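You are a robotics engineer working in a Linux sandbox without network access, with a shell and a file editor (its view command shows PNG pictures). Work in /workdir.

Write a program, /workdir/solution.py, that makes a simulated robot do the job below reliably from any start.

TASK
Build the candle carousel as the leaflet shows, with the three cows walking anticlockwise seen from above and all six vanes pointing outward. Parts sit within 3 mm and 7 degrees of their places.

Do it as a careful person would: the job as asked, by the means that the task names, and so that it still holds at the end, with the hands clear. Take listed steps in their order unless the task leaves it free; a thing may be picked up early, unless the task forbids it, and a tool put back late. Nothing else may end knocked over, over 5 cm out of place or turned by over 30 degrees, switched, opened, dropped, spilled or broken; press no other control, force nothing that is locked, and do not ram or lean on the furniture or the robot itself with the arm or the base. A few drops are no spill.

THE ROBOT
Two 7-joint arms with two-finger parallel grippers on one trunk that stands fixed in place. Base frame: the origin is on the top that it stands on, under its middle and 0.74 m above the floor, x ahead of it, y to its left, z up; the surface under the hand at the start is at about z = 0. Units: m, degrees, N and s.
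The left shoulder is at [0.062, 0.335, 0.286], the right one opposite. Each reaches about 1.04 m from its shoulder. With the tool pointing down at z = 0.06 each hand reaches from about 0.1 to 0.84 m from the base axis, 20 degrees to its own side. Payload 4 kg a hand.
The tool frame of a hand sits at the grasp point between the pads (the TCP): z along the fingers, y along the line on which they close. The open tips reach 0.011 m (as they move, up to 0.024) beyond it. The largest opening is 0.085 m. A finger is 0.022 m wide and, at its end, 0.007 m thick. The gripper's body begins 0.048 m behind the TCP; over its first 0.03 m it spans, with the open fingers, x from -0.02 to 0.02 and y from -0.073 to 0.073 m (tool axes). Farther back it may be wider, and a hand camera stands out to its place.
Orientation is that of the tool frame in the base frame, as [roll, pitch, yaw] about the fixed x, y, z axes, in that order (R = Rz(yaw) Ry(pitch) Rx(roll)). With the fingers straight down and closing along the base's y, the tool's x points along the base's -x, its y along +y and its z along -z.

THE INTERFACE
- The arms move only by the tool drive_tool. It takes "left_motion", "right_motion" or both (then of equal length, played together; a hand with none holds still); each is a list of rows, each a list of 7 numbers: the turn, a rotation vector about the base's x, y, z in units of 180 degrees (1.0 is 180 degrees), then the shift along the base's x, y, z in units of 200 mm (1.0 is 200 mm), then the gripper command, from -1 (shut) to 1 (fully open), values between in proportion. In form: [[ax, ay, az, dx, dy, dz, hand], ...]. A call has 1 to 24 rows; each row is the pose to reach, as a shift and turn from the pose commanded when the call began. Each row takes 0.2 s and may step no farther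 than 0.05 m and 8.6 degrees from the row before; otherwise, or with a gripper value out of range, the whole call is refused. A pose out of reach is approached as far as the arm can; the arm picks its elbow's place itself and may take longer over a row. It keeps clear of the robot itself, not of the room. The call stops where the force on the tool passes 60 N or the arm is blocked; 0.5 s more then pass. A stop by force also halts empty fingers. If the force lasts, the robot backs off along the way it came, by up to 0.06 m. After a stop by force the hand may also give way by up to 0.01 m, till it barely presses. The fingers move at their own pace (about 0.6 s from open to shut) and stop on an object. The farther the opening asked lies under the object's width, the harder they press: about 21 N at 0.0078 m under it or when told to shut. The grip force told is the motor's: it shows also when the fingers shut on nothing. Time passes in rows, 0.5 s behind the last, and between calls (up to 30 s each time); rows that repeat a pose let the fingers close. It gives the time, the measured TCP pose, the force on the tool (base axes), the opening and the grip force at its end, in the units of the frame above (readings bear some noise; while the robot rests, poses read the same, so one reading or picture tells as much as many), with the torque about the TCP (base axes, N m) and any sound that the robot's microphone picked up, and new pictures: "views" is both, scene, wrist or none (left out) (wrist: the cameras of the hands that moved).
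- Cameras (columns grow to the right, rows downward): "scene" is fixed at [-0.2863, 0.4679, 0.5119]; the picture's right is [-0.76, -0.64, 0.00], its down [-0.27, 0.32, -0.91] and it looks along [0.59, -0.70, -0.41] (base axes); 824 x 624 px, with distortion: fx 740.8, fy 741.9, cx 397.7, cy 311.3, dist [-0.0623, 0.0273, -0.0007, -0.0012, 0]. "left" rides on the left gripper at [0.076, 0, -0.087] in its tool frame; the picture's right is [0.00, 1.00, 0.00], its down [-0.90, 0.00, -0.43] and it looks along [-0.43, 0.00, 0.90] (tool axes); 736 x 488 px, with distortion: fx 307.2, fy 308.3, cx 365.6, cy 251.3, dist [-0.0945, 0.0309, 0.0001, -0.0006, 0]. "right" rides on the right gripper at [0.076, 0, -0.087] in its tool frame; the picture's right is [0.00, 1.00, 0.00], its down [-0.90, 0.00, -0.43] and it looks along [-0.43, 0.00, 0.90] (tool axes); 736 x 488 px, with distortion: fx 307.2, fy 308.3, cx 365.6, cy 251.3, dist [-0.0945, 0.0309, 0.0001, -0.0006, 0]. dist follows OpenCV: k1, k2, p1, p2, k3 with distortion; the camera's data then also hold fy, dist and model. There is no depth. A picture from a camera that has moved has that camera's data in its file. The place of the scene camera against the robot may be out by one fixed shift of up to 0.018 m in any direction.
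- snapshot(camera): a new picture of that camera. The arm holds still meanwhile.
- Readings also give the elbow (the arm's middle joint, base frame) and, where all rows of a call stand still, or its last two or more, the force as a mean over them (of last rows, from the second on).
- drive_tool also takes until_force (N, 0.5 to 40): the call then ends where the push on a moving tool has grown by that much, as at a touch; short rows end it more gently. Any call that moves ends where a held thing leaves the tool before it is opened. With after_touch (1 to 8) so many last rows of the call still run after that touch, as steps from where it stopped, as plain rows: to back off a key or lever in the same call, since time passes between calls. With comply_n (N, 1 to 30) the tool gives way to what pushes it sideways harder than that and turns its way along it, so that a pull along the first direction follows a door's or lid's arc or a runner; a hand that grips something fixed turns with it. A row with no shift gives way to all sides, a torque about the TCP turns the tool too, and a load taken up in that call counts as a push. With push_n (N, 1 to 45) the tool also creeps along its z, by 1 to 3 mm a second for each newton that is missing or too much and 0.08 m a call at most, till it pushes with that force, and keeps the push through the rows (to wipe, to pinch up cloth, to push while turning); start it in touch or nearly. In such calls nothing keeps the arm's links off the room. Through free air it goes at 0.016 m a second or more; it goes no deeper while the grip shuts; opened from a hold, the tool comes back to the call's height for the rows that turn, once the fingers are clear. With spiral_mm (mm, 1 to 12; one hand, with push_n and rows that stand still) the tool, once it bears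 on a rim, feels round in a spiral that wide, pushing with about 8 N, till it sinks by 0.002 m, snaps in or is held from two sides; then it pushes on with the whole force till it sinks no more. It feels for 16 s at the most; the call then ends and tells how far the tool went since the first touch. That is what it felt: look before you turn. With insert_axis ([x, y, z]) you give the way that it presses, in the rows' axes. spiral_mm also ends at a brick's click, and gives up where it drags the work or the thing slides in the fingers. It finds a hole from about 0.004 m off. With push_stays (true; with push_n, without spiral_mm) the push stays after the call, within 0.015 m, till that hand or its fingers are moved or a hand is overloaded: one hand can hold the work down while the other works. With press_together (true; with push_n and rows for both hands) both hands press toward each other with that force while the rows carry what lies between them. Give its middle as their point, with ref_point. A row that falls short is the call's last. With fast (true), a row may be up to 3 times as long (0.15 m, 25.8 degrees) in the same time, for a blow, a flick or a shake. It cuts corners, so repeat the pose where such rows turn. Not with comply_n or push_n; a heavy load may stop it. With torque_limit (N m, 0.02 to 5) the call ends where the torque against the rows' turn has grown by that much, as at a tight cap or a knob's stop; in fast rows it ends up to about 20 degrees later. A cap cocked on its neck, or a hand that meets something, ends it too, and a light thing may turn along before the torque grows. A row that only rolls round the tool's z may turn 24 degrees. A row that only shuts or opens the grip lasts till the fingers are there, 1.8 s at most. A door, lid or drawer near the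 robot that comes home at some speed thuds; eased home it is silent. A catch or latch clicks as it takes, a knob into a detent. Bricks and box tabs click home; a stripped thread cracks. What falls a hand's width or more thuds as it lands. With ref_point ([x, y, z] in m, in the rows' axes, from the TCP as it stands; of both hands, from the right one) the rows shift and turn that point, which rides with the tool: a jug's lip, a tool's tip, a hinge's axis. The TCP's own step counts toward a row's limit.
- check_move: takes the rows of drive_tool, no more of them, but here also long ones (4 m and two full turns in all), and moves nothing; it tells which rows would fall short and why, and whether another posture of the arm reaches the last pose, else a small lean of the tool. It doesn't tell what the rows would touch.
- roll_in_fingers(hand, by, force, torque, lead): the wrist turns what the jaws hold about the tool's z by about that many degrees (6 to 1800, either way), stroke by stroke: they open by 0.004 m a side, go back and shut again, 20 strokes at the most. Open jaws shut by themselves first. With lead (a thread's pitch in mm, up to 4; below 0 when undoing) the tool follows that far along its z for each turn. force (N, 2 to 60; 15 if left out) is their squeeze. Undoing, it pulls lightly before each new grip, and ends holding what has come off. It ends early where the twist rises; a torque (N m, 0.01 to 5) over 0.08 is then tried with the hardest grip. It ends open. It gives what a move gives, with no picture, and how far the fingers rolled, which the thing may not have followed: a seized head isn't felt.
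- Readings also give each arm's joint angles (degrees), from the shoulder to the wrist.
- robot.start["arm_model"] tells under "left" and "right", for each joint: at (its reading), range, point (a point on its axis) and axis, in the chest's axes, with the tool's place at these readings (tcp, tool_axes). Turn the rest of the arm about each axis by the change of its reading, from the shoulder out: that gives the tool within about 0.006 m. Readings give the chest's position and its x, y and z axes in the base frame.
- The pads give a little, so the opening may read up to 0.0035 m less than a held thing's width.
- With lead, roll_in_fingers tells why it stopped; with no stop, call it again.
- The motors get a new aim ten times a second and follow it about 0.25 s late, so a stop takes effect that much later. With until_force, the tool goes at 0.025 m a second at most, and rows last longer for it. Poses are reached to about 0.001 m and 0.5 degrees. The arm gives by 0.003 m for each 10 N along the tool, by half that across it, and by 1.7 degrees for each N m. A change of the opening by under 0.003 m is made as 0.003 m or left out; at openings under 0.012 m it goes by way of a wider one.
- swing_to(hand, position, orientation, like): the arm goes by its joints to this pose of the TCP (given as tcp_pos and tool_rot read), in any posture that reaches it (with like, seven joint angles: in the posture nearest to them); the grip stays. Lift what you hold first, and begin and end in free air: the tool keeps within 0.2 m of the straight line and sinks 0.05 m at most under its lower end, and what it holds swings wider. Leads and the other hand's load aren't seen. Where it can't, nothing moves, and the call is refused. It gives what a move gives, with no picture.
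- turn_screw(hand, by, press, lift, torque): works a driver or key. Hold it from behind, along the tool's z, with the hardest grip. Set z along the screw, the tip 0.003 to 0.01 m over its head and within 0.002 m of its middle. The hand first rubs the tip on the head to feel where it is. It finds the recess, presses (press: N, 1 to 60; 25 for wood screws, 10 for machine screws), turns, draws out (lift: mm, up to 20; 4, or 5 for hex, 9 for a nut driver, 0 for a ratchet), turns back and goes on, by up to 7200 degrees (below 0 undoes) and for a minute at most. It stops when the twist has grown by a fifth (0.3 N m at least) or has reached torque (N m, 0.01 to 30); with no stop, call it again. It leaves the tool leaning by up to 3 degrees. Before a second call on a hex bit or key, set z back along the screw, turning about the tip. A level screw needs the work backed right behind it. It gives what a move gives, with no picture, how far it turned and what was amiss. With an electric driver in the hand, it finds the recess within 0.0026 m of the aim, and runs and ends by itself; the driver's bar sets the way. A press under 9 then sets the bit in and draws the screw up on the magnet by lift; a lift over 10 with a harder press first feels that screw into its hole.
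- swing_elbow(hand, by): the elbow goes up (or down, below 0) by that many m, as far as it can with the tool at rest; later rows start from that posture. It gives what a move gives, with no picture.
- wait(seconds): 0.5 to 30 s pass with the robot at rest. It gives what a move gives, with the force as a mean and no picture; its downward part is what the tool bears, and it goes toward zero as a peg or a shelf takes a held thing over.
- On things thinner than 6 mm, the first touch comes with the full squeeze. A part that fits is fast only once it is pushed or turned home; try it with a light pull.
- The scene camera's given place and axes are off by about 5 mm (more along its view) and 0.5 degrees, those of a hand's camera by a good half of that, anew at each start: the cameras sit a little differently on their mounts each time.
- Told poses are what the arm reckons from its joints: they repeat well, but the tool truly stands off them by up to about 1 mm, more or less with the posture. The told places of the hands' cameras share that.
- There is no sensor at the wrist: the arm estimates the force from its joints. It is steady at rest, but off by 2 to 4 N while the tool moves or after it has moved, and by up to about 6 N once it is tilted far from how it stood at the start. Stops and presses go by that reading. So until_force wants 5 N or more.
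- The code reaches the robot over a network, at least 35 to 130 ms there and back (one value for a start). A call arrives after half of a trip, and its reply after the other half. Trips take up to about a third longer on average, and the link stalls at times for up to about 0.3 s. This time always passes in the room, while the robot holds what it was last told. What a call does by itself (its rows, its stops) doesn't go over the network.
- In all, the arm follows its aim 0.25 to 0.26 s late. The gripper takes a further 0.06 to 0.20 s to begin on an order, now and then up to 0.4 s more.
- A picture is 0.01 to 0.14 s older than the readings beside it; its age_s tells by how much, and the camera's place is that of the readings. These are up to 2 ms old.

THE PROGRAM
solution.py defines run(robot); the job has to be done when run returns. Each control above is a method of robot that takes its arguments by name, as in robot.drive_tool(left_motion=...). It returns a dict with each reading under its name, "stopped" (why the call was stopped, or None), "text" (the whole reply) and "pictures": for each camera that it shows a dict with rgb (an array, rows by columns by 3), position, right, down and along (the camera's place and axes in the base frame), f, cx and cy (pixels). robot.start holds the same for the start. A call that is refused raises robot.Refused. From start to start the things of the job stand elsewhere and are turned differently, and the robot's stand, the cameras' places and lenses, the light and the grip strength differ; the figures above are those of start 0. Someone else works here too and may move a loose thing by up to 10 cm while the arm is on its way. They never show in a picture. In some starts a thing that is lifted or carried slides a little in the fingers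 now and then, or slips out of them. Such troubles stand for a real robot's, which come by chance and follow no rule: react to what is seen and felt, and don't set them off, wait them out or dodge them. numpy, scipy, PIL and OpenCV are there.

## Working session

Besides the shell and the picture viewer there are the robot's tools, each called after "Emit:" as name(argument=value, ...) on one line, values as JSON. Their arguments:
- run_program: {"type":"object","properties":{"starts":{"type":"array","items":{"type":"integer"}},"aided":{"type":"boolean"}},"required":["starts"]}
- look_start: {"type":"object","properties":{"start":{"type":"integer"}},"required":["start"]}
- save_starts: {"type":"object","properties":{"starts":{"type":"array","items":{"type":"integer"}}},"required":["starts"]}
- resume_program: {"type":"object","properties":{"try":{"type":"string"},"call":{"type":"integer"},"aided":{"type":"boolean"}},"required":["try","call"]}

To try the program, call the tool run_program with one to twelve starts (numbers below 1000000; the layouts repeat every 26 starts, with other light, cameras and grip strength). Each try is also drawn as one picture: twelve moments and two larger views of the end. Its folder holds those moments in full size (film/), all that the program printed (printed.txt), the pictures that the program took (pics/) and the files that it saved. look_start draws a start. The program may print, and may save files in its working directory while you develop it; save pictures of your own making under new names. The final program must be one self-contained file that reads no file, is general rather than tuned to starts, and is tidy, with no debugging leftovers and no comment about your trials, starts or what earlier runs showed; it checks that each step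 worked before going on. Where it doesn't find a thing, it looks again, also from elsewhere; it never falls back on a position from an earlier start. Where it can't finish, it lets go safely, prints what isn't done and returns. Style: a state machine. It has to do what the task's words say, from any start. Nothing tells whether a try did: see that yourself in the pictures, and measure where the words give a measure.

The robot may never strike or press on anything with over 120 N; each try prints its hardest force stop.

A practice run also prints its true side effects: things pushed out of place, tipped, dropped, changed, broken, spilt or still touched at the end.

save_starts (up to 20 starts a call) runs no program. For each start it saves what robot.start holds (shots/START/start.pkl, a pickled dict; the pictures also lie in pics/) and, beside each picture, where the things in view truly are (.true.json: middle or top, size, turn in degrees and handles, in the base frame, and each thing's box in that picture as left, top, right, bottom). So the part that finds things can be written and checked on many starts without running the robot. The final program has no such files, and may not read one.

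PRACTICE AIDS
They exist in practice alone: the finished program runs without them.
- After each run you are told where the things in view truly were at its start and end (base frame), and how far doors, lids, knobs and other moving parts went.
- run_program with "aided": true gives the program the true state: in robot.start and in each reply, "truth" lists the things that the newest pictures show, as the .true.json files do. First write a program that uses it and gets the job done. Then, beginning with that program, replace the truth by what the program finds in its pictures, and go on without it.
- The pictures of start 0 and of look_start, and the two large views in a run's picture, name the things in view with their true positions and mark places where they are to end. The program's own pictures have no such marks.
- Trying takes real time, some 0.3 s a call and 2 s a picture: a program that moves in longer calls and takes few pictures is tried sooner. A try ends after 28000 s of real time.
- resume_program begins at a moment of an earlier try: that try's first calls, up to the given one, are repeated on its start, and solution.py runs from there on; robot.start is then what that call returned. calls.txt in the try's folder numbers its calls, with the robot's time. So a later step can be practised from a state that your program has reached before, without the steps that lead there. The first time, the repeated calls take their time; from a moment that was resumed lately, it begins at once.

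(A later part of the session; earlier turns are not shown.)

```bash
cd /workdir && cat src/l_plan.py && cat tmp/t_sight.py
```

```text
# ------------------------------------------------------------------ choosing grasps, postures and places

PASS_COST = 2.0
HOVER = 4 * MM
TABLE_MIDDLE = np.array([0.28, 0, 0])
Pick = collections.namedtuple("Pick", "cost hand part grasp posture to_build")
Drag = collections.namedtuple("Drag", "cost hand part tool posture way")
Fitting = collections.namedtuple("Fitting", "cost seat same grasp posture")
Meeting = collections.namedtuple("Meeting", "cost grasp giving taking")
Resting = collections.namedtuple("Resting", "cost place posture")


def cheapest(options, count=1, usable=bool):
    """The cheapest usable one of the first so many options that are not None, or else of the next so many."""
    options, found = filter(None, options), None
    for _ in range(3):
        found = found or next(filter(usable, sorted(itertools.islice(options, count), key=lambda option: option[0])[:4]), None)
    return found


def posture_for(hand, poses, world):
    """The cost of the best posture at the first pose from which straight moves reach the others, and that posture."""
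    for q, cost in itertools.islice(zip(*hand.postures(poses[0], world)), 5):
        if hand.follow(q, poses[1:], world) is not None:
            return 0.3 * cost, q
    return None


class Planner:
    def __init__(self, scene, hands):
        self.scene, self.hands = scene, hands
        self.tried, self.watched, self.takers_for = [], [], {}

    def room_for(self, hand, *without):
        """The world of one hand while the other is parked."""
        return self.scene.solids(*without) + hand.other.solids(hand.other.parked(), hand_solids(OPEN), 0.01)

    def next_move(self):
        """What brings the job on: clearing the site and what the carousel would hem in, then fetching a part that is due."""
        scene, kind = self.scene, self.scene.open_seats()[0].kind
        on_site, due = scene.on_site(), [part for part in scene.loose() if part.kind is kind]
        if not due:
            raise Trouble(f"no {kind.name} was found")
        if len(on_site) > 1 or on_site and on_site[0] not in due:
            return self.fetch(on_site, False)
        return self.fetch([part for part in scene.loose() if part not in due and self.hemmed_in(part)], False) or self.fetch(on_site or due, True)

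    def hemmed_in(self, part):
        """Whether a part lies so near the base that it will be hard to get at when its turn comes."""
        if norm(part.middle - self.scene.of(BASE)[0].middle) > 0.18:
            return False
        fixed = self.scene.solids(*self.scene.loose())
        now, later = (self.pick_costs(part, world).min() for world in (fixed, fixed + self.scene.carousel(part.kind)))
        return later > 1.9 and (later > now + 0.5 or np.isinf(now))

    def fetch(self, parts, to_build):
        """The pick that gets hold of one of these parts, or else the pick or drag that helps to free one."""
        scene, centre = self.scene, self.scene.of(BASE)[0].middle
        covering = [other for part in parts for other in scene.lying_on(part)]
        free = sorted((part for part in parts if not scene.lying_on(part)),
                      key=lambda part: self.pick_costs(part, scene.solids(part)).min() + 10 * norm(part.middle - centre))
        hindering = (other for part in parts for other in self.hindering(part, to_build))
        return (cheapest((self.pick(part, to_build) for part in free), 2)
                or cheapest(self.pick(part, False) for part in itertools.chain(covering, hindering, parts))
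                or cheapest(map(self.drag, covering + parts)))

    def hindering(self, part, to_build):
        """The loose neighbours of a part without which it could be picked up."""
        things = self.scene.things
        near = [other for other in self.scene.loose() if other is not part and clearance(part.kind.solids, part.place, other.solids(), 0.1)[0] < 0.08]
        for other in sorted(near, key=lambda other: norm(other.middle - part.middle)):
            self.scene.things = [thing for thing in things if thing is not other]
            freed = self.pick(part, to_build)
            self.scene.things = things
            if freed:
                yield other

    def goals(self, part):
        return [(seat, same) for seat in self.scene.open_seats() if seat.kind is part.kind for same in same_places(part.kind)]

    def fitting_costs(self, part, grasps):
        """For each goal and grasp, what speaks against building the part in so."""
        goals, world = self.goals(part), self.scene.solids(part)
        costs = np.full((len(goals), len(grasps)), np.inf)
        for row, (seat, same) in zip(costs, goals):
            row[grasps.final] = grasps[grasps.final].building(part.kind, self.scene.goal(seat) @ same, world)
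        return costs

    def takers(self, part):
        """Grasps worth passing the part to, and for each hand what it costs to build it in by way of each."""
        key = part.kind, len(self.scene.built)
        if key not in self.takers_for:
            grasps, world = grasps_of(part.kind), self.scene.solids(part)
            final = grasps[grasps.final]
            costs = final.costs + np.min([final.building(part.kind, self.scene.goal(seat), world) for seat in self.scene.open_seats()], 0)
            last = final[final.best(costs, 3, 60)]
            takers = last + grasps[grasps.best(grasps.costs, 1)]
            rests = np.full((2, len(takers)), np.inf)
            for side, i in itertools.product(range(2), range(len(last))):
                fitting = self.fitting(self.hands[side], part, last[i])
                rests[side, i] = fitting.cost if fitting else np.inf
            steps = takers.passing(takers) + takers.costs + PASS_COST
            for _ in range(2):
                rests = np.minimum(rests, (steps + rests[::-1, None]).min(2))
            self.takers_for[key] = takers, rests + takers.costs + PASS_COST
        return self.takers_for[key]

    def pick_costs(self, part, world):
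        grasps = grasps_of(part.kind)
        costs = grasps.costs + grasps.strain(part.place, world)
        tools = part.place @ grasps.tools
        for tool in self.tried:
            costs += 2 * ((norm(tools[:, :3, 3] - tool[:3, 3]) < 0.015) & (np.abs(tools[:, :3, 1] @ tool[:3, 1]) > 0.9)
                          & (tools[:, :3, 2] @ tool[:3, 2] > 0.9))
        return costs

    def pick(self, part, to_build):
        """The best way to pick up a part, with a view to building it in or only to moving it aside."""
        costs = self.pick_costs(part, self.scene.solids(part))
        chosen = grasps_of(part.kind).best(costs, 4, 160)
        grasps, costs = grasps_of(part.kind)[chosen], costs[chosen]

        def option(hand, i, rest, direct):
            tool, world = part.place @ grasps.tools[i], self.room_for(hand, part)
            entry = way_out(tool, -tool[:3, 2], hand_solids(grasps.openings[i]), self.scene.solids(), STAND_OFF)
            found = posture_for(hand, [entry, tool, shift(0.06 * Z) @ tool], world)
            if found and direct:
                fitting = self.fitting(hand, part, grasps[i])
                found, rest = fitting and found, fitting and fitting.cost
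            return found and Pick(costs[i] + found[0] + rest, hand, part, grasps[i], found[1], to_build)

        def best(rests, direct=False):
            order = sorted(np.argwhere(np.isfinite(rests)), key=lambda pair: costs[pair[1]] + rests[pair[0], pair[1]])
            return cheapest((option(self.hands[side], i, rests[side, i], direct) for side, i in order), 10,
                            lambda pick: pick.hand.route(pick.posture, self.room_for(pick.hand), pick.grasp.openings[0]))

        if not to_build or not len(grasps):
            return best(np.zeros((2, len(grasps))))
        plan = best(np.tile(self.fitting_costs(part, grasps).min(0), (2, 1)), True)
        if plan and plan.cost < costs[0] + PASS_COST + 2:
            return plan
        takers, rests = self.takers(part)
        return cheapest([plan, best((grasps.passing(takers) + rests[::-1, None]).min(2) + 0.5)], 2)

    def ways_out(self, part):
        """The best few free ways to slide a part, each with what it will then cost to pick it up."""
        start, beside = part.place, join([self.scene.room()] + [thing.solids() for thing in self.scene.others(part)])
        touch = min(clearance(part.kind.solids, start, beside)[0], 2 * MM) - 1.5 * MM
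        ways = [length * level(degrees) for degrees in range(0, 360, 20) for length in (0.025, 0.05, 0.09)]
        ways = [way for way in ways if clearance(part.kind.solids, [shift(k / 8 * way) @ start for k in range(1, 9)], beside).min() > touch]

        def rough(way):
            there = Thing(part.kind, shift(way) @ start)
            return (min(self.pick_costs(there, TABLE + beside).min(), 8) - 30 * clearance(part.kind.solids, there.place, beside, 0.04)[0]
                    + 20 * norm(there.middle - TABLE_MIDDLE))

        def close(way):
            part.place = shift(way) @ start
            pick = self.pick(part, False)
            part.place = start
            return (pick.cost if pick else 8) + 10 * norm(way) + 10 * norm(part.middle + way - TABLE_MIDDLE), way

        return sorted(map(close, sorted(ways, key=rough)[:12]), key=lambda way: way[0])[:4]

    def drag(self, part):
        """How to draw a part that cannot be gripped to where it can, with the shut fingers pressed on it."""
        scene, pads, world = self.scene, hand_solids(0), self.scene.solids(part)
        leans = [(0, 0)] + list(itertools.product((18, 32), range(0, 360, 45)))
        over = shift(apply(part.place, part.shape.pieces[0].mean(0)) + 0.03 * Z)
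        tools = np.array([over @ turn(level(about_axis), lean) @ turn(Z, heading) @ turn(X, 180) @ shift(-tip_reach(0) * Z)
                          for lean, about_axis in leans for heading in range(0, 360, 30)])
        for _ in range(6):
            tools[:, 2, 3] -= clearance(pads, tools, part.solids())
        room = np.min([clearance(pads, tools @ shift(-step * Z), world, 0.012) for step in (0, 0.025, STAND_OFF)], 0)

        def options(gain, way):
            gaps = np.min([room] + [clearance(pads, shift(share * way) @ tools, world, 0.012) for share in (0.5, 1)], 0)
            costs = gain + 0.004 / np.maximum(gaps, MM) + (np.arccos(-tools[:, 2, 2].clip(-1, 1)) / 0.5) ** 2
            return [(cost, way, tool, hand) for cost, tool in zip(costs[gaps > 2 * MM], tools[gaps > 2 * MM]) for hand in self.hands]

        def option(cost, way, tool, hand):
            entry = way_out(tool, -tool[:3, 2], pads, scene.solids(), STAND_OFF)
            found = posture_for(hand, [entry, tool, shift(way) @ tool, shift(way + 0.04 * Z) @ tool], self.room_for(hand, part))
            return found and Drag(cost + found[0], hand, part, tool, found[1], way)

        order = sorted((each for way in self.ways_out(part) for each in options(*way)), key=lambda each: each[0])
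        return cheapest(itertools.starmap(option, order), 8, lambda drag: drag.hand.route(drag.posture, self.room_for(drag.hand), 0))

    def fitting(self, hand, part, grasp, now=False):
        """The best seat for a part that is held so, and the posture over it; for now, with a free way there."""
        narrow = Grasps(grasp.tools, grasp.widths, np.minimum(grasp.widths + 4 * MM, OPEN), grasp.costs, grasp.final)
        grasps = grasp + narrow
        goals, costs, world = self.goals(part), self.fitting_costs(part, grasps) + [0, 0.3], self.room_for(hand, part)
        loaded = hand_solids(grasp.widths[0]) + part.kind.solids.at(inverse(grasp.tools[0]))

        def option(k, i):
            seat, same = goals[k]
            tool = self.scene.goal(seat) @ same @ grasp.tools[0]
            entry = way_out(self.scene.mouths(seat)[0] @ same @ grasp.tools[0], Z, loaded, world, 0.02)
            found = posture_for(hand, [entry, tool, tool @ shift(-STAND_OFF * Z)], world)
            return found and Fitting(costs[k, i] + found[0], seat, same, grasps[i], found[1])

        best = costs.min(1)
        return cheapest((option(k, costs[k].argmin()) for k in np.argsort(best)[:np.isfinite(best).sum()]), 6,
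                        lambda fitting: not now or hand.route(fitting.posture, world))

    def passing(self, giver):
        """The best way to pass on the part in a hand."""
        takers, rests = self.takers(giver.part)
        costs = giver.grasp.passing(takers)[0] + rests[self.hands.index(giver.other)]
        return cheapest((self.meeting(giver, takers[i], costs[i]) for i in takers.best(costs, 1, 16)), 3)

    def meeting(self, giver, grasp, cost):
        """Where the hands can meet, low over the work top and with each arm on its own side."""
        taker, world = giver.other, self.scene.solids(giver.part)
        give, take = giver.grasp.tools[0], grasp.tools[0]
        apart = give[:3, 2] - take[:3, 2]
        upward = -give[:3, 2] - take[:3, 2] + 0.05 * give[:3, 0]
        own = frame(upward, apart, (give[:3, 3] + take[:3, 3]) / 2)
        spots = np.array(list(itertools.product((0.24, 0.32), (-0.1, 0.02, 0.1, 0.18), (0.09, 0.13, 0.18, 0.24, 0.3),
                                                (-35, 0, 35), (-40, -20, 0, 20, 40), (-20, 0, 20))))
        side = 90 if taker.side == "left" else -90
        places = np.array([upright(spot[:3], side + spot[3]) @ turn(X, spot[4]) @ turn(Y, spot[5]) for spot in spots]) @ inverse(own)
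        stand_off = take @ shift(-1.6 * STAND_OFF * Z)
        both = join([giver.hand().at(give), giver.hand().at(give @ shift(-STAND_OFF * Z)),
                     hand_solids(grasp.openings[0]).at(take), hand_solids(grasp.openings[0]).at(stand_off)])
        over_base = norm(spots[:, :2] - self.scene.of(BASE)[0].place[:2, 3]) < 0.12
        wishes = 5 * spots[:, 2] + np.abs(spots[:, 3:]) @ [0.004, 0.005, 0.006] + over_base + np.abs(spots[:, 1] - 0.05)
        wishes[clearance(both, places, world, 0.03) < 0.025] = np.inf

        def option(k):
            giving = posture_for(giver, [places[k] @ give, places[k] @ give @ shift(-STAND_OFF * Z)], world + taker.column)
            if giving:
                taking = posture_for(taker, [places[k] @ stand_off, places[k] @ take], world + giver.solids(giving[1], PALM))
                return taking and Meeting(cost + 0.5 * (wishes[k] + giving[0] + taking[0]), grasp, giving[1], taking[1])

        return cheapest(map(option, np.argsort(wishes)[:min(np.isfinite(wishes).sum(), 80)]), 8,
                        lambda meeting: giver.route(meeting.giving, self.room_for(giver, giver.part)))

    def resting(self, hand):
        """A free place on the work top for the part in a hand, which keeps its lie if the hand is over it; a pillar is tipped over."""
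        part, scene = hand.part, self.scene
        loaded, world = hand.hand().at(hand.grasp.tools[0]), self.room_for(hand, part)
        lies = [pose(part.place[:3, :3]) @ shift(-part.shape.middle)]
        if hand.tool[2, 2] > -0.5:
            lies = [align(hand.tool[:3, 2], -Z) @ lies[0]]
        if part.kind is PILLAR and abs(part.place[2, 2]) > 0.5:
            lies = [turn(level(degrees), 65) @ lies[0] for degrees in range(0, 360, 90)]
        lies = [shift((0.1 + MM - clearance(loaded, shift(0.1 * Z) @ lie, TABLE, 1)[0]) * Z) @ lie for lie in lies]
        spots = np.array(list(itertools.product(np.arange(0.12, 0.46, 0.02), np.arange(scene.wall + 0.12, 0.3, 0.02), [0], range(0, 360, 45))))
        places = (np.array([upright(spot[:3], spot[3]) for spot in spots])[:, None] @ np.array(lies)).reshape(-1, 4, 4)
        standing_about = join([scene.room(), hand.column, hand.other.column] + [thing.solids() for thing in scene.others(part)])
        gaps = clearance(part.kind.solids, places, standing_about, 0.05)
        from_site = norm(places[:, :2, 3] - scene.of(BASE)[0].place[:2, 3])
        costs = 60 * (0.05 - gaps) + 30 * np.maximum(0.19 - from_site, 0) + 3 * norm(places[:, :2, 3] - TABLE_MIDDLE[:2])
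        costs[gaps < 0.008] = np.inf
        later = world + scene.carousel()

        def option(k):
            tool, strain = places[k] @ hand.grasp.tools[0], hand.grasp.strain(shift(2 * MM * Z) @ places[k], later, 100)[0]
            found = np.isfinite(strain) and posture_for(hand, [way_out(tool, Z, hand.hand(), world, 0.03), tool, tool @ shift(-STAND_OFF * Z)], world)
            return found and Resting(costs[k] + strain + found[0], places[k], found[1])

        return cheapest(map(option, np.argsort(costs)[:min(np.isfinite(costs).sum(), 400)]), 12, lambda resting: hand.route(resting.posture, world))

    def lookout(self, holder, seat):
        """A posture of the free arm from which its camera sees the held part go into its seat."""
        watcher, part = holder.other, holder.part
        goal = self.scene.goal(seat)
        lift = part.middle[2] - apply(goal, part.shape.middle)[2]
        seated = shift(-lift * Z) @ holder.tool
        things = self.scene.solids(part)
        swept = join([holder.hand().at(holder.tool), holder.hand().at(seated), hand_solids(holder.grasp.openings[0]).at(seated @ shift(-STAND_OFF * Z))])
        world = things + swept + holder.solids()
        hover = shift((seat.depth + HOVER) * Z)
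        centre = goal[:3, 3] + (seat.depth / 2 + HOVER) * Z
        marks = apply(hover @ shift(-lift * Z) @ part.place, part.shape.patches[0][::2])
        weights = 1 / np.maximum(norm(marks - centre), 0.015)
        hiding = Hulls.around(hand_solids(holder.width).at(hover @ seated) + join(thing.solids() for thing in self.scene.others(part)))
        own_sight = unit((apply(hover @ seated, CAMERA[:3, 3]) - centre) * [1, 1, 0])
        tools, wishes = [], []
        earlier = [unit(eye - centre) for watched_seat, eye in self.watched if watched_seat is seat]
        for azimuth, elevation in itertools.product(range(0, 360, 15), (20, 30, 42, 54)):
            way = unit(level(azimuth) + math.tan(math.radians(elevation)) * Z)
            wish = 5 * np.average(hiding.hide(marks, centre + 0.17 * way, 2 * MM), weights=weights)
            wish += 3 * (way @ own_sight) ** 2 + elevation / 50 + sum(way @ before > 0.9 for before in earlier)
            for distance, aside, roll in itertools.product((0.14, 0.17, 0.21), ((0, -22), (0, 0), (28, -10), (-28, -10)), range(0, 360, 45)):
                camera = frame(-way, np.cross(Z, way), centre + distance * way) @ turn(Z, roll) @ turn(X, aside[1]) @ turn(Y, aside[0])
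                tools.append(camera @ inverse(CAMERA))
                wishes.append(wish + 8 * distance)
        tools = np.array(tools)
        wishes = np.array(wishes) + (np.arccos(-tools[:, 2, 2]) / 1.1) ** 2
        wrists = tools[:, :3, 3] - 0.3 * tools[:, :3, 2]
        own_side = (wrists - centre) @ unit(watcher.kin.shoulder - holder.kin.shoulder)
        wishes += 3 * np.maximum(norm(wrists - watcher.kin.shoulder) - 0.5, 0) + 5 * np.maximum(0.12 - own_side, 0)
        order = np.argsort(wishes)[:3000]
        order = order[clearance(watcher.hand(), tools[order], world, 0.02) > 0.015]

        def option(k):
            found = posture_for(watcher, tools[k:k + 1], world)
            return found and (wishes[k] + found[0], found[1])

        found = cheapest(map(option, order[:600]), 16, lambda found: watcher.route(found[1], watcher.surroundings()))
        if not found:
            return watcher.parked()
        self.watched.append((seat, apply(watcher.kin.tool_at(found[1]), CAMERA[:3, 3])))
        return found[1]
exec(open('/workdir/dev/replay.py').read())
import re
cases=[]
for f in sorted(glob.glob('/workdir/runs/01[78]_start*/log.txt')):
    for l in open(f):
        m=re.search(r'^\[(\d+) .*sight (\w+) \(.*?\) (.*)',l)
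        if m:
            sc=[(float(a),float(b)) for a,b in re.findall(r's([\d.]+)/c(-?[\d.]+)',m[3])]
            cases.append((f.split('/')[3],int(m[1]),m[2],max(s for s,c in sc),sc))
for k in PARTS: print(k.name,np.percentile([c[3] for c in cases if c[2]==k.name],[0,5,10,25,50]))
for run,n,name,s,sc in [c for c in cases if c[3]<(.76 if c[2]=='vane' else .66)][int(sys.argv[1])::2]:
    b,(v,)=at_snap(run,n,1);tool=v.told@inverse(CAMERA)
    part=min((p for p in b.scene.loose() if p.kind.name==name),key=lambda p:norm(p.middle-apply(tool,.07*Z)));others=b.scene.others(part);t=time.time()
    g=recognise(part.kind,anyhow(part.kind,part.middle,.01),[v],others,6000)
    if g: 
        track([g],[Belief(g.place,3,1.5*MM,shift(g.middle))],[v],others)
        print(run[2:],n,name,sc,f'-> s{g.support:.2f} c{g.cover:.2f}',g.middle*1e3,'up',g.place[2,:3],'was',part.middle*1e3,part.place[2,:3],f'gap {clearance(g.kind.solids,g.place,TABLE)[0]*1e3:.1f} {time.time()-t:.1f}s',flush=True)
```

```bash
cd /workdir && cat src/f_find.py src/i_scene.py && sed -n '/^def track/,$p' src/f_colour.py
```

```text
# ------------------------------------------------------------------ finding things anywhere on the work top

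CELL = 0.003
GRID = np.stack(np.meshgrid(np.arange(0, 0.69, CELL), np.arange(-0.63, 0.63, CELL), [0.0], indexing="ij"), -1)[:, :, 0]


def chart(views, paints, heights, known=()):
    """What the views say together for any of these paints, on level planes over the work top."""
    total, weight = np.zeros((2, len(heights), *GRID.shape[:2]), "f4")
    for view in views:
        found = evidence(view, paints, known, above=min(heights) + 6 * MM).max(0)
        for k, z in enumerate(heights):
            pixels, depth = view.project(GRID + z * Z)
            way = view.pose[:3, 3] - z * Z - GRID
            share = way[..., 2] ** 2 / (way * way).sum(-1) * view.sees(pixels) * (depth > 0.05)
            total[k] += share * sample(found, pixels)
            weight[k] += share
    return total / (weight + 0.15)


def footprint(bodies, place, origin, size):
    """The cells of a chart that these convex bodies stand over."""
    cells = np.zeros(size, np.uint8)
    for points in bodies:
        corners = (apply(place, points)[:, 1::-1] - origin[1::-1]) / CELL
        cv2.fillConvexPoly(cells, cv2.convexHull(np.rint(16 * corners).astype(np.int32)), 1, shift=4)
    return cells


def peaks(scores, count, apart):
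    """The highest cells of a stack of charts, no two of them near each other."""
    best, layers = scores.max(0), scores.argmax(0)
    for _ in range(count):
        cell = np.unravel_index(best.argmax(), best.shape)
        yield best[cell], layers[cell], GRID[cell]
        best = np.where(norm(GRID - GRID[cell]) < apart, -9, best)


def stamped(bodies, ground, headings, count=3, allowed=True):
    """The level places where the bodies' footprint lies best on a chart, with a rim that does not."""
    half = int(max(norm(points[:, :2]).max() for points in bodies) / CELL) + 5
    scores = []
    for degrees in headings:
        inside = footprint(bodies, turn(Z, degrees), np.full(3, -half * CELL), (2 * half + 1,) * 2).astype("f4")
        rim = cv2.dilate(inside, np.ones((7, 7))) - inside
        stamp = (inside - 0.7 * rim) / (inside.sum() + 0.7 * rim.sum())
        scores.append(cv2.filter2D(ground, -1, stamp, borderType=cv2.BORDER_CONSTANT))
    return [(score, upright(point, headings[k])) for score, k, point in peaks(np.where(allowed, scores, -9), count, 0.015)]


def taken(known):
    cells = np.zeros(GRID.shape[:2], bool)
    for thing in known:
        if thing.shape.colours[0] in (DARK, BROWN, WHITE):
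            cells |= footprint(thing.shape.pieces, thing.place, GRID[0, 0], cells.shape) > 0
    return cells


def find_wall(views):
    """The y of the wall on the right: a little before the work top's colour ends, as the wall's foot is shaded."""
    change = (chart(views, [WHITE], [0])[0] - chart(views, [TOP], [0])[0])[int(0.12 / CELL):int(0.42 / CELL)].mean(0)
    step = np.convolve(change, [-1] * 8 + [1] * 8, "same")
    ys = GRID[0, :, 1]
    return ys[np.where((ys > ys[8]) & (ys < -0.3), step, -99).argmax()] + 7 * MM


def find_leaflets(views):
    """The carousel's leaflet, and the one to its left, of which the near end is in sight."""
    ground = (chart(views, [WHITE], [0])[0] - chart(views, [TOP], [0])[0]) / 2
    headings = np.arange(-6, 6.1)
    first = stamped([cuboid(0, 24, -210, 210, 0, 1)], ground, headings, 1)[0][1]
    beside = (GRID[..., 1] > first[1, 3] + 0.24) & (np.abs(GRID[..., 0] - first[0, 3]) < 0.06)
    end = stamped([cuboid(0, 24, 0, 120, 0, 1)], ground, headings, 1, beside)[0][1]
    return [Thing(LEAFLET, first), Thing(LEAFLET, end @ shift(0.21 * Y))]


def find_flat(kind, views, known):
    """A wooden thing that stands level on the work top."""
    top = [kind.shape.points[:, 2].max()]
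    if kind is PANE_RACK:
        ground, allowed = -chart(views, [TOP], [0.01])[0], np.abs(GRID[..., 1] - 0.34) < 0.11
    else:
        own = [BROWN, LIGHT] if kind is FRAME else kind.shape.colours[:1]
        wood = (chart(views, own + [DARK, BROWN], top, known)[0] + chart(views, own, top, known)[0]) / 2
        ground, allowed = np.maximum(wood, chart(views, [LIGHT, RED, HIDE], top)[0] / 2 - 0.4), True
    headings = [0] if kind in (BASE, PANE_RACK) else np.arange(0, 360 / kind.symmetry, 3)
    options = []
    for score, place in stamped(kind.shape.pieces, np.where(taken(known), -1, ground), headings, 1 if kind is BASE else 3, allowed):
        thing = Thing(kind, place)
        if kind is BASE:
            fit([thing], [standing(thing.place, 0.01, 4 * MM)], views, known, ROUGH[:2])
            find_turn([thing], views, known)
        fit([thing], [standing(thing.place, 3, 4 * MM)], views, known, ROUGH)
        thing.cover = 1.5 * score
        options.append(thing)
    return max(options, key=merit)


def find_turn(things, views, known):
    """Turn a nearly round thing about its axis till its holes, and the things in them, lie on those in the pictures."""
    views, axes = nearest_views(views, things[0].middle, 4), things[0].place
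    half = 180 if things[1:] else 180 / things[0].kind.symmetry

    def turned(degrees):
        trial = [Thing(thing.kind, axes @ turn(Z, degrees) @ inverse(axes) @ thing.place) for thing in things]
        fit(trial, [Belief(thing.place, (0.01, 0.01, 3), 0.5 * MM, axes) for thing in trial], views, known, FINE[:2])
        return sum(thing.support for thing in trial) + 0.1 * len(things[1:]) * (degrees == 0), trial

    for thing, best in zip(things, max(map(turned, np.arange(-half, half, 5)), key=lambda option: option[0])[1]):
        thing.place = best.place


def standing(place, degrees, metres):
    """The belief in a thing that can only slide and turn on what it stands on."""
    return Belief(place, (0.05, 0.05, degrees), (metres, metres, 0.1 * MM))


def anyhow(kind, point, metres):
    """The belief in a thing that lies in any way with its middle near a point."""
    return Belief(shift(point - kind.shape.middle), 120, metres, shift(point))


def nearest_views(views, point, count):
    views = [view for view in views if view.sees(view.project(point[None])[0])[0] and view.project(point)[1] > 0.05]
    return sorted(views, key=lambda view: norm(view.pose[:3, 3] - point))[:count]


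def seeds(kind, views, known, heights, count, upright_only=False):
    """Points where unexplained paint of this kind is thickest."""
    size = 0.02 if kind is PLATTER else 0.004
    volume = chart(views, [HIDE, GREEN] if kind is COW else kind.shape.colours[:1], heights, known)
    volume = ndimage.gaussian_filter(volume.mean(0, keepdims=True) if upright_only else volume, (0, size / CELL, size / CELL))
    volume[:, taken(thing for thing in known if thing.kind is LEAFLET)] = -1
    volume[:, GRID[..., 1] > min([thing.place[1, 3] - 0.04 for thing in known if thing.kind is PANE_RACK] + [1])] = -1
    return [point + heights[k] * Z for score, k, point in peaks(volume, count, 0.025) if score > -0.6]


def hunches(kind, views, known):
    """Beliefs to try for a loose part: first as it usually stands, then lying in any way, at last high up."""
    if kind in (PILLAR, CANDLE):
        heights = TRAY_TOP * MM + kind.shape.points[:, 2].max() * np.array([0.15, 0.4, 0.65, 0.9])
        for point in seeds(kind, views, known, heights, 3, True):
            yield Belief(shift((*point[:2], TRAY_TOP * MM)), (0.15, 0.15, 0.01), (3 * MM, 3 * MM, 0.2 * MM)), 100
    if kind is PLATTER:
        for point in seeds(kind, views, known, [0.02, 0.03, 0.04], 2):
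            yield Belief(shift((*point[:2], 0.022)), (13, 13, 0.01), 6 * MM), 3000
            yield Belief(shift((*point[:2], 0.02)), (16, 16, 0.01), 5 * MM), 8000
            yield Belief(shift(point), 120, 10 * MM), 6000
        return
    for heights, count in (((0.006, 0.018, 0.03, 0.045), 4), (np.arange(0.06, 0.2, 0.015), 2)):
        for point in seeds(kind, views, known, heights, count):
            yield anyhow(kind, point, 0.3 * kind.shape.radius), 3000


def convincing(thing):
    return thing is not None and thing.support > (0.7 if thing.kind is PLATTER else 0.55) and merit(thing) > 0


def merit(thing):
    """How much better a thing fits than a wrong guess would. No candle stands on its tip."""
    if thing is None or thing.kind is CANDLE and thing.place[2, 2] < -0.8:
        return -9
    return thing.cover + thing.support - {COW: 1.0, CANDLE: 1.0, CROSSBAR: 1.1}.get(thing.kind, 1.3)


def find_loose(kind, views, known):
    """One more part of this kind that rests on something, or None."""
    best, ground = None, join([TABLE] + [thing.solids() for thing in known if thing.kind not in (LEAFLET, PANE_RACK)])
    for belief, tries in hunches(kind, views, known):
        thing = recognise(kind, belief, nearest_views(views, apply(belief.place, kind.shape.middle), 6), known, tries)
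        if thing and kind is PLATTER:
            find_turn([thing], views, known)
            track([thing], [Belief(thing.place, 2, 2.5 * MM)], nearest_views(views, thing.place[:3, 3], 8), known)
        if thing and clearance(kind.solids, thing.place, ground)[0] < 15 * MM:
            best = max(best, thing, key=merit)
        if convincing(best):
            return best
    return best if merit(best) > -0.3 else None


CALIBRATION = ((16, 7), (12, 5), (8, 4), (6, 3), (4, 2))


def calibrate(things, views, known, stages):
    """Fit things and cameras together, which tells how the cameras sit on the hands."""
    beliefs = [standing(thing.place, 3, 3 * MM) if thing.shape.colours[0] in (DARK, BROWN) else Belief(thing.place, 0.2 if not thing.kind.symmetry else 3, MM)
               for thing in things]
    others = [thing for thing in known if thing not in things and thing.kind is not LEAFLET]
    fit(things, beliefs, views, others, stages, loose_lenses=True)
    fit(things, beliefs, views, others, FINE, views, True)


# ------------------------------------------------------------------ the leaflet's steps, and what is known of the work top

class Seat:
    """Where a part belongs on the part that carries it, how far it slides in to get there, and the
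    outermost point of it that has to meet a hole or a peg."""

    def __init__(self, kind, parent, offset, depth, corner):
        self.kind, self.parent, self.offset, self.depth = kind, parent, offset, depth * MM
        self.corners = MM * np.array(corner) * [[1, 1, 1], [-1, -1, 1]]


PLATTER_HEIGHT, HUB_HEIGHT = 23.6, 130
STEPS = ([Seat(PLATTER, BASE, upright(PLATTER_HEIGHT * MM * Z, 30), 12, (0, 0, -16))],
         [Seat(COW, PLATTER, turn(Z, a) @ upright(MM * np.array([SLOT_RADIUS, 0, PLATTER_TOP]), 90), 9, (7, 0, -9)) for a in (0, 120, 240)],
         [Seat(PILLAR, BASE, shift(MM * np.array([r, 0, BASE_TOP])), 11, (0, 0, -11)) for r in (SOCKET_RADIUS, -SOCKET_RADIUS)],
         [Seat(CANDLE, BASE, shift(MM * np.array([0, r, BASE_TOP])), 12, (0, 0, -12)) for r in (SOCKET_RADIUS, -SOCKET_RADIUS)],
         [Seat(CROSSBAR, BASE, shift((BASE_TOP + PILLAR_SHOULDER) * MM * Z), 11, (SOCKET_RADIUS, 0, 0))],
         [Seat(HUB, PLATTER, upright(HUB_HEIGHT * MM * Z, -30), 12, (0, 0, 0))],
         [Seat(VANE, HUB, turn(Z, a) @ shift(MM * np.array([VANE_RADIUS, 0, HUB_TOP])), 8.6, (3, 3, -8.6)) for a in range(0, 360, 60)])
PARTS = {step[0].kind: len(step) for step in STEPS}
SEARCH_ORDER = (BASE, RACK, CANDLE_TRAY, PILLAR_TRAY, PLATTER, PILLAR, HUB, CANDLE, CROSSBAR, FRAME, STAND, COW, VANE)
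SITE = disc(0.081, (BASE_TOP + 1) * MM, 0.2)


def same_places(kind):
    """The turns of a part after which it sits in its seat just as well."""
    count = {PLATTER: 6}.get(kind, kind.symmetry or 12)
    middle = {PILLAR: PILLAR_SHOULDER / 2, CROSSBAR: 6}.get(kind)
    flips = [np.eye(4)] + ([about(middle * MM * Z, turn(X, 180))] if middle else [])
    return [turn(Z, 360 * k / count) @ flip for flip in flips for k in range(count)]


class Scene:
    def __init__(self):
        self.things, self.built, self.wall = [], {}, -0.44

    def of(self, kind):
        return [thing for thing in self.things if thing.kind is kind]

    def others(self, *without):
        return [thing for thing in self.things if thing not in without]

    def loose(self):
        return [thing for thing in self.things if thing.kind in PARTS and thing not in self.built.values()]

    def open_seats(self):
        """The empty seats of the first step that is not done."""
        return next(filter(None, ([seat for seat in step if seat not in self.built] for step in STEPS)), [])

    def parent(self, seat):
        return self.of(seat.parent)[0]

    def goal(self, seat):
        return self.parent(seat).place @ seat.offset

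    def mouths(self, seat):
        """The places on its way in at which a part meets a hole or a peg. The crossbar first meets the spindle."""
        goal = self.goal(seat)
        spindle = [pose(goal[:3, :3], apply(self.of(PLATTER)[0].place, SPINDLE_TOP * MM * Z))] if seat.kind is CROSSBAR else []
        return spindle + [goal @ shift(seat.depth * Z)]

    def sits(self, part, seat):
        """Whether a part is home in a seat, within the play that it has there. Those that can spin may be turned anyhow."""
        goal, spins = self.goal(seat), part.kind in (PLATTER, HUB, PILLAR, CANDLE)
        misses = [inverse(goal) @ part.place @ inverse(same) for same in same_places(seat.kind)]
        return part.kind is seat.kind and any(
            abs(miss[2, 3]) < 2.5 * MM and norm(miss[:3, 3]) < 4 * MM
            and (angle_between(Z, miss[:3, 2]) < 6 if spins else difference(np.eye(4), miss)[1] < 11) for miss in misses)

    def riders(self, thing, kinds=PARTS):
        """The parts of these kinds that are built on a thing."""
        return [part for seat, part in self.built.items() if seat.parent is thing.kind and seat.kind in kinds]

    def carousel(self, last_kind=VANE):
        """The room that the carousel will take once the parts of this kind are built in."""
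        places, solids = {BASE: self.of(BASE)[0].place}, []
        for seat in itertools.chain(*STEPS):
            if last_kind not in places or seat.kind is last_kind:
                places[seat.kind] = places[seat.parent] @ seat.offset
                solids.append(seat.kind.solids.at(places[seat.kind]))
        return join(solids)

    def carry_along(self, thing, old_place, *without):
        """A thing has been found moved: so has all that is built on it."""
        for rider in self.riders(thing):
            if rider not in without:
                before, rider.place = rider.place, thing.place @ inverse(old_place) @ rider.place
                self.carry_along(rider, before)

    def on_site(self):
        """The loose parts that lie where the carousel is to stand."""
        site = SITE.at(self.of(BASE)[0].place)
        return [part for part in self.loose() if clearance(part.kind.solids, part.place, site)[0] < 0]

    def lying_on(self, part):
        lifted = [shift(height * Z) @ part.place for height in np.arange(0.006, 0.04, 0.004)]
        return [other for other in self.loose() if other is not part and other.middle[2] > part.place[2, 3] - 0.03
                and clearance(part.kind.solids, lifted, other.solids()).min() < -1.5 * MM]

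    def room(self):
        """What stands round the work top: the robot's trunk, the walls, and the bounds of what has been seen."""
        back = min([thing.place[0, 3] for thing in self.of(LEAFLET)] + [0.51]) + 0.165
        return join([TRUNK, block((-1, self.wall - 0.2, 0), (1, self.wall, 2)), block((back, -1, 0), (1, 1, 2)),
                     block((-1, 0.66, 0), (1, 1, 2)), block((-1, -1, 0), (-0.32, 1, 2)), block((-1, -1, 1.05), (1, 1, 2))])

    def solids(self, *without):
        return join([TABLE, self.room()] + [thing.solids() for thing in self.others(*without)])

    def find_room(self, views):
        """Learn how the cameras see and sit, and where the fixed things stand."""
        for lens in {view.lens for view in views}:
            lens.table_tone = table_tone([view for view in views if view.lens is lens])
        for stages in (CALIBRATION, CALIBRATION[1:]):
            marks = []
            for kind in (BASE, RACK, CANDLE_TRAY):
                marks.append(find_flat(kind, views, marks))
            calibrate(marks, views, marks, stages)
        self.wall, self.things = find_wall(views), find_leaflets(views)
        self.things.append(find_flat(PANE_RACK, views, self.things + marks[:2]))

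    def missing(self):
        return [kind for kind, count in PARTS.items() if len(self.of(kind)) < count]

    def still_there(self, thing, views):
        """Whether the pictures show a thing about where it was; its place is brought up to date.
        A part that is built in may be hidden by the others, so it takes plain signs to give it up."""
        others = self.others(thing)
        if thing.kind not in PARTS:
            found = Thing(thing.kind, thing.place)
            there = fit([found], [standing(thing.place, 2, 2 * MM)], views, others, ROUGH) > 0.4
        else:
            found = recognise(thing.kind, Belief(thing.place, 2, MM, shift(thing.middle)), nearest_views(views, thing.middle, 8), others, 0)
            if thing in self.built.values():
                return not found or found.support > 0.5 or found.cover > -0.5
            there = found and found.support > 0.5 and (merit(found) > -0.15 or found.support > 0.6 and found.cover > -0.3)
        if there:
            before, thing.place, thing.support = thing.place, found.place, found.support
            self.carry_along(thing, before)
        return there

    def follow_carousel(self, views):
        """Find the base again if it has been moved, and see how far the platter and the hub have spun."""
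        base = self.of(BASE)[0]
        if not self.still_there(base, views):
            before, found = base.place, find_flat(BASE, views, [thing for thing in self.others(base) if thing.kind not in PARTS])
            base.place = min(found.place, found.place @ turn(Z, 180), key=lambda place: difference(before, place)[1])
            self.carry_along(base, before)
        for rotor in self.riders(base, [PLATTER]) + [part for part in self.built.values() if part.kind is HUB]:
            spinning, before = [rotor, *self.riders(rotor, (COW, VANE))], rotor.place
            find_turn(spinning, views, self.others(*spinning))
            self.carry_along(rotor, before, *spinning)

    def take_stock(self, views):
        """Keep what is still in its place, look for the rest, and note which parts are built in."""
        if self.built:
            self.follow_carousel(views)
        for thing in [thing for kind in SEARCH_ORDER for thing in self.of(kind)]:
            if not self.still_there(thing, views):
                self.things.remove(thing)
        self.built = {seat: part for seat, part in self.built.items() if part in self.things}
        kept = len(self.things)
        for kind in SEARCH_ORDER:
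            while len(self.of(kind)) < PARTS.get(kind, 1):
                thing = self.find(kind, views)
                if not thing:
                    break
                self.things.append(thing)
        for k, thing in list(enumerate(self.things))[kept:]:
            if thing.kind in (COW, VANE) and merit(thing) < 0.3:
                again = recognise(thing.kind, anyhow(thing.kind, thing.middle, 0.008), nearest_views(views, thing.middle, 6), self.others(thing), 6000)
                self.things[k] = max(thing, again, key=merit)
        if not self.built:
            calibrate([thing for thing in self.things if thing.support > 0.6 and thing.kind is not PANE_RACK], views, self.things, FINE[:1])
        for seat in itertools.chain(*STEPS):
            if seat not in self.built and (seat.parent is BASE or any(built.kind is seat.parent for built in self.built)):
                self.built.update((seat, part) for part in self.loose() if self.sits(part, seat))

    def find(self, kind, views):
        if kind not in PARTS:
            return find_flat(kind, views, self.things)
        lying = find_flat(kind, views, self.things) if kind is CROSSBAR else None
        options = [lying if convincing(lying) else max(lying, find_loose(kind, views, self.things), key=merit)]
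        for seat in self.open_seats():
            seated = Thing(seat.kind, self.goal(seat))
            if seat.kind is kind and not any(self.sits(part, seat) for part in self.of(kind)) and self.still_there(seated, views):
                options.append(seated)
        return max(options, key=lambda thing: thing.support if thing else -1)
def track(things, beliefs, views, known, loose_views=()):
    """Follow a part, and the things beside it, from their believed places. Edges that run side by side
    can hold a fit at a wrong place, so the part starts from several."""
    kind, belief, options = things[0].kind, beliefs[0], []
    judge = Judge(kind.shape, belief, views, [*known, *things[1:]])
    scattered = belief.varied(np.tile(belief.place, (8, 1, 1)), 9, np.random.default_rng(0))
    for start in (belief.place, *search(kind, belief, judge, 600), *scattered):
        trial = [Thing(kind, start)] + [Thing(thing.kind, thing.place) for thing in things[1:]]
        fit(trial, beliefs, views, known, ROUGH if start is belief.place else ROUGH[1:], loose_views)
        judge.rate(trial[0])
        surprise = math.log(1 + (belief.miss(trial[0].place) ** 2).sum() / 4)
        options.append((np.mean([t.support for t in trial[1:]] + [0]) / 2 + trial[0].support + 0.2 * trial[0].cover - 0.04 * surprise, trial))
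        if trial[0].support > 0.85:
            break
    for thing, best in zip(things, max(options, key=lambda option: option[0])[1]):
        thing.place, thing.support, thing.cover = best.place, best.support, best.cover
```

```bash
cd /workdir && sed -n '/^class Judge/,/^def track/p' src/f_colour.py; cat dev/replay.py; cat dev/sub.py; cat dev/build.py; grep -n "class Belief" -A32 src/e_vision.py
```

```text
class Judge:
    """Scores places of a shape by how much of its paint it covers in some views, and how little else."""

    def __init__(self, shape, belief, views, known):
        centre, reach = apply(belief.place, shape.middle), shape.radius + 2.5 * belief.spread[3:].max() + 0.005
        points, normals, self.areas, colours, self.shown = shape.patches
        self.middle, self.normals = shape.middle, normals.T.astype("f4")
        self.points = np.vstack([points.T, np.ones(len(points))]).astype("f4")
        paints, self.layers = np.unique(colours, return_inverse=True)
        self.windows = []
        for view in views:
            pixel, depth = view.project(centre)
            half = reach * view.lens.focal / max(depth - reach, 0.03) * (1 + 0.3 * norm(pixel - CENTRE) / view.lens.focal)
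            low, high = (np.clip(pixel + sign * half, 0, CANVAS).astype(int) for sign in (-1, 1))
            if depth > 0.04 and (high - low).min() > 8:
                maps = np.pad(evidence(view, list(paints), known, low, high, centre[2] + 4 * MM, depth + 5 * MM), ((0, 0), (2, 2), (2, 2)))
                lens = np.array([[view.lens.focal, 0, CENTRE[0] - low[0] + 2], [0, view.lens.focal, CENTRE[1] - low[1] + 2], [0, 0, 1]])
                self.windows.append((view.pose[:3, 3], lens @ inverse(view.pose)[:3], depth, maps, view.lens.focal))
        self.focus(0.3 * MM)

    def focus(self, blur):
        self.blurred = [np.vstack([cv2.GaussianBlur(layer, (0, 0), max(blur * focal / depth, 0.5)) for layer in maps])
                        for _, _, depth, maps, focal in self.windows]

    def __call__(self, places):
        """The area in square metres that fits less the area that does not, and the area that is in sight."""
        score, sighted = np.zeros((2, len(places)))
        for (eye, projection, depth, maps, _), image in zip(self.windows, self.blurred):
            sight = unit(np.einsum("nji,nj->ni", places[:, :3, :3], eye - places[:, :3, 3]) - self.middle)
            weights = np.maximum(sight.astype("f4") @ self.normals, 0) * self.shown[np.rint(3 * sight + 3).astype(int) @ [49, 7, 1]]
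            u, v, w = ((projection @ places).transpose(1, 0, 2).reshape(-1, 4).astype("f4") @ self.points).reshape(3, len(places), -1)
            w = 1 / np.maximum(w, 0.02)
            rows = np.clip(v * w, 0, maps.shape[1] - 1) + (self.layers * maps.shape[1]).astype("f4")
            found = cv2.remap(image, u * w, rows, cv2.INTER_LINEAR)
            weights *= w * w
            score += (weights * found) @ self.areas * depth ** 2
            sighted += (weights * (np.abs(found) > 0.02)) @ self.areas * depth ** 2
        return score, sighted

    def rate(self, thing):
        (thing.score,), (sighted,) = self(thing.place[None])
        thing.cover = thing.score / (sighted + 2e-5)


def distinct(kind, places, count, apart=0.004):
    """The first places that differ from those before them."""
    marks = kind.shape.middle + kind.shape.radius * 0.6 * np.array([Z, -Z, X, Y][:4 if kind.symmetry == 1 else 2])
    spots = np.einsum("nij,kj->nki", places[:, :3, :3], marks) + places[:, None, :3, 3]
    chosen, free = [], np.ones(len(places), bool)
    while free.any() and len(chosen) < count:
        chosen.append(np.argmax(free))
        free &= norm(spots - spots[chosen[-1]]).max(1) > apart
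    return chosen


def search(kind, belief, judge, tries):
    """The places that the colours speak for most, found by narrowing down a random crowd."""
    random = np.random.default_rng(1)
    points = kind.shape.points[ConvexHull(kind.shape.points).vertices]

    def rated(places):
        places[:, 2, 3] -= np.minimum((places[:, 2, :3] @ points.T).min(1) + places[:, 2, 3] + MM, 0)
        return judge(places)[0] - 2e-6 * len(judge.windows) * (belief.miss(places) ** 2).sum(1)

    places = belief.varied(np.tile(belief.place, (tries, 1, 1)), 9, random)
    places[0] = belief.place
    for share, children, step in ((1 / 12, 8, 4), (1 / 24, 10, 3), (1 / 50, 14, 2.2), (1 / 100, 20, 1.6), (0, 30, 1.1), (0, 30, 0.7), (0, 30, 0.5)):
        judge.focus(step * 0.6 * MM)
        places = places[np.argsort(-rated(places))[:tries // 4]]
        places = places[distinct(kind, places, max(round(tries * share), 4), 0.005)]
        spread = np.repeat([step * MM / (0.45 * kind.shape.radius), step * MM], 3)
        for _ in range(2):
            brood = belief.varied(np.repeat(places, children, 0), spread * 0.8, random)
            brood[::children] = places
            best = rated(brood).reshape(-1, children).argmax(1)
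            places = brood[best + children * np.arange(len(places))]
    scores = rated(places)
    order = np.argsort(-scores)
    return places[order][scores[order] >= scores.max() - 0.2 * abs(scores.max())]


def recognise(kind, belief, views, known, tries=600):
    """The thing at its best place within the belief, with how well its colours and its edges fit there.
    With no tries, only the edges draw it from the believed place."""
    judge = Judge(kind.shape, belief, views, known)
    if not judge.windows:
        return None
    options, places = [], list(search(kind, belief, judge, tries)) if tries else [belief.place]
    if belief.spread[:3].min() > 0.6:
        places += [place @ twin for place in places[:2] for twin in kind.twins]
    for place in places:
        thing = Thing(kind, place)
        near = Belief(place, 6, 3 * MM, shift(thing.middle)) if belief.spread[:3].max() > 0.6 else belief
        fit([thing], [near], views, known, ROUGH[1:])
        judge.rate(thing)
        options.append(thing)
    most = max([abs(thing.score) for thing in options] + [1e-9])
    return max(options, key=lambda thing: 0.6 * thing.score / most + thing.support)


def track(things, beliefs, views, known, loose_views=()):
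# replay helpers: builder(run,n) from a saved state, views_between(b,run,lo,hi)
import os,sys
__name__='x';exec(open('/workdir/dev/t_fake.py').read().split("Hand.look=")[0]);exec(open('/workdir/dev/draw.py').read())
def builder(run,n):
    d=pickle.load(open(f'/workdir/runs/{run}/state{n:04d}.pkl','rb'))
    class R: start=dict(load_start(0),**d['reading'])
    b=_B[0]=Builder(R);restore(b,d)
    for h in b.hands:
        for m in snaps(run):
            s=pickle.load(open(f'/workdir/runs/{run}/snap{m:04d}.pkl','rb'))
            if s['side']==h.side:
                l=Lens(s['picture']);l.offset,l.table_tone=h.lens.offset,h.lens.table_tone;h.lens=l;break
    return b
def views_between(b,run,lo,hi):
    vs=[]
    for m in snaps(run):
        if lo<m<=hi:
            d=pickle.load(open(f'/workdir/runs/{run}/snap{m:04d}.pkl','rb'));b.link.reading.update(d['reading'])
            b.link.call=lambda *a,**k:{'pictures':{d['side']:d['picture']}}
            vs.append(b.hands[int(d['side']=='right')].look());vs[-1].n=m
    return vs
def listing(sc):
    for t in sc.things:
        seat=[SEATS.index(s) for s,p in sc.built.items() if p is t]
        if t.kind in PARTS or t.kind is BASE: print(f'  {t.kind.name:9s}',t.middle*1e3,'up',t.place[2,:3],f'yaw {np.degrees(np.arctan2(t.place[1,0],t.place[0,0])):.0f} s{t.support:.2f} c{t.cover:.2f}',seat)
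def at_snap(run,n,count=2):
    """builder and views as they were when snapshot n (the last of count) was taken"""
    d=pickle.load(open(f'/workdir/runs/{run}/snap{n:04d}.pkl','rb'))
    class R: start=dict(load_start(0),**d['reading'])
    b=_B[0]=Builder(R);restore(b,d['state']);vs=[]
    for m in range(n-count+1,n+1):
        s=pickle.load(open(f'/workdir/runs/{run}/snap{m:04d}.pkl','rb'));h=b.hands[int(s['side']=='right')]
        l=Lens(s['picture']);l.offset,l.table_tone=h.lens.offset,h.lens.table_tone;h.lens=l
        b.link.call=lambda *a,**k:{'pictures':{s['side']:s['picture']}};vs.append(h.look());vs[-1].age=s['picture'].get('age_s')
    return b,vs
def sub(p,*pairs):
    p='/workdir/'+p;s=open(p).read()
    for a,b in pairs:
        assert s.count(a)==1,(p,a,s.count(a))
        s=s.replace(a,b)
    open(p,'w').write(s)
# build.py            -> final program
# build.py dev [stock] [resume=path] [extra files]
import glob,sys,pickle,base64,zlib
src=''.join(open(f).read() for f in sorted(glob.glob('/workdir/src/*.py')))
args=sys.argv[1:]
if args[:1]==['dev']:
    stock=[pickle.load(open(f'/workdir/tmp/stock{s}.pkl','rb')) for s in range(26)] if 'stock' in args else []
    resume=None
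    for a in args:
        if a.startswith('resume='):
            resume=pickle.load(open(a[7:],'rb'));p=pickle.load(open('/workdir/shots/0/start.pkl','rb'))['pictures']
            resume['lenses']={s:{k:v for k,v in p[s].items() if k!='rgb'} for s in('left','right')}
    src+='\n\nimport base64,pickle,zlib\nSTOCK,RESUME=pickle.loads(zlib.decompress(base64.b64decode(%r)))\n'%base64.b64encode(zlib.compress(pickle.dumps((stock,resume))))
    src+=open('/workdir/dev/x_dev.py').read()
for f in args:
    if f.endswith('.py'): src+='\n\n'+open(f).read()
open('/workdir/solution.py','w').write(src); compile(src,'solution.py','exec')
135:class Belief:
136-    """How far a thing may be from a place: degrees about and metres along the given axes."""
137-
138-    def __init__(self, place, turns, shifts, axes=None):
139-        self.place, self.axes = place, shift(place[:3, 3]) if axes is None else axes
140-        self.spread = np.r_[np.radians(turns) * np.ones(3), np.multiply(shifts, np.ones(3))]
141-        t = inverse(self.axes) @ place
142-        carry = np.block([[t[:3, :3], np.zeros((3, 3))], [np.cross(np.eye(3), t[:3, 3]) @ t[:3, :3], t[:3, :3]]])
143-        self.whiten = carry / self.spread[:, None]
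144-
145-    def miss(self, places):
146-        t = inverse(self.axes) @ places @ inverse(self.place) @ self.axes
147-        return np.concatenate([rotation_vector(t), t[..., :3, 3]], -1) / self.spread
148-
149-    def varied(self, places, spread, random):
150-        """The places, each moved at random along the axes as they ride with it."""
151-        axes = inverse(self.place) @ self.axes
152-        moves = twists(random.normal(size=(len(places), 6)) * np.minimum(spread, self.spread))
153-        level_axes = places @ axes
154-        level_axes[:, :3, :3] = self.axes[:3, :3]
155-        return level_axes @ moves @ np.linalg.inv(level_axes) @ places
156-
157-
158-POSTURE_ERROR = Belief(np.eye(4), 0.1, 0.6 * MM)
159-MOUNT_ERROR = Belief(np.eye(4), 0.4, 3 * MM)
160-ROUGH = ((8, 3.0), (5, 2.0), (3, 1.2), (2, 0.7), (2, 0.5))
161-FINE = ROUGH[2:]
162-
163-
164-def fit(things, beliefs, views, others=(), stages=FINE, loose_views=(), loose_lenses=False):
165-    """Move the things till their edges lie on those in the pictures. A thing's support is the share of
166-    its edges that found one; the least of them is returned."""
167-    for view in loose_views:
```

```bash
cd /workdir && grep -h "Setback" runs/018_start*/printed.txt | sort | uniq -c | sort -rn; df -h /workdir | tail -1; du -sh runs; grep -c Setback runs/018_start*/printed.txt
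```

```text
      7 Setback: the vane is not where it was expected.
      4 Setback: the vane does not sit in its place.
      3 Setback: the vane cannot be made out.
      2 Setback: the left hand shut to 0 mm instead of 10.
      2 Setback: the hub does not go in.
      1 Setback: the vane slipped in the left hand.
      1 Setback: the right hand met something.
      1 Setback: the right arm has no free way.
      1 Setback: the right arm did not get where it was sent.
      1 Setback: the cow slipped in the left hand.
/dev/vda        252G   18G   64G  22% /
16G	runs
runs/018_start54/printed.txt:0
runs/018_start55/printed.txt:1
runs/018_start56/printed.txt:1
runs/018_start59/printed.txt:1
runs/018_start64/printed.txt:0
runs/018_start65/printed.txt:2
runs/018_start66/printed.txt:4
runs/018_start67/printed.txt:1
runs/018_start69/printed.txt:7
runs/018_start70/printed.txt:2
runs/018_start71/printed.txt:0
runs/018_start72/printed.txt:4
```

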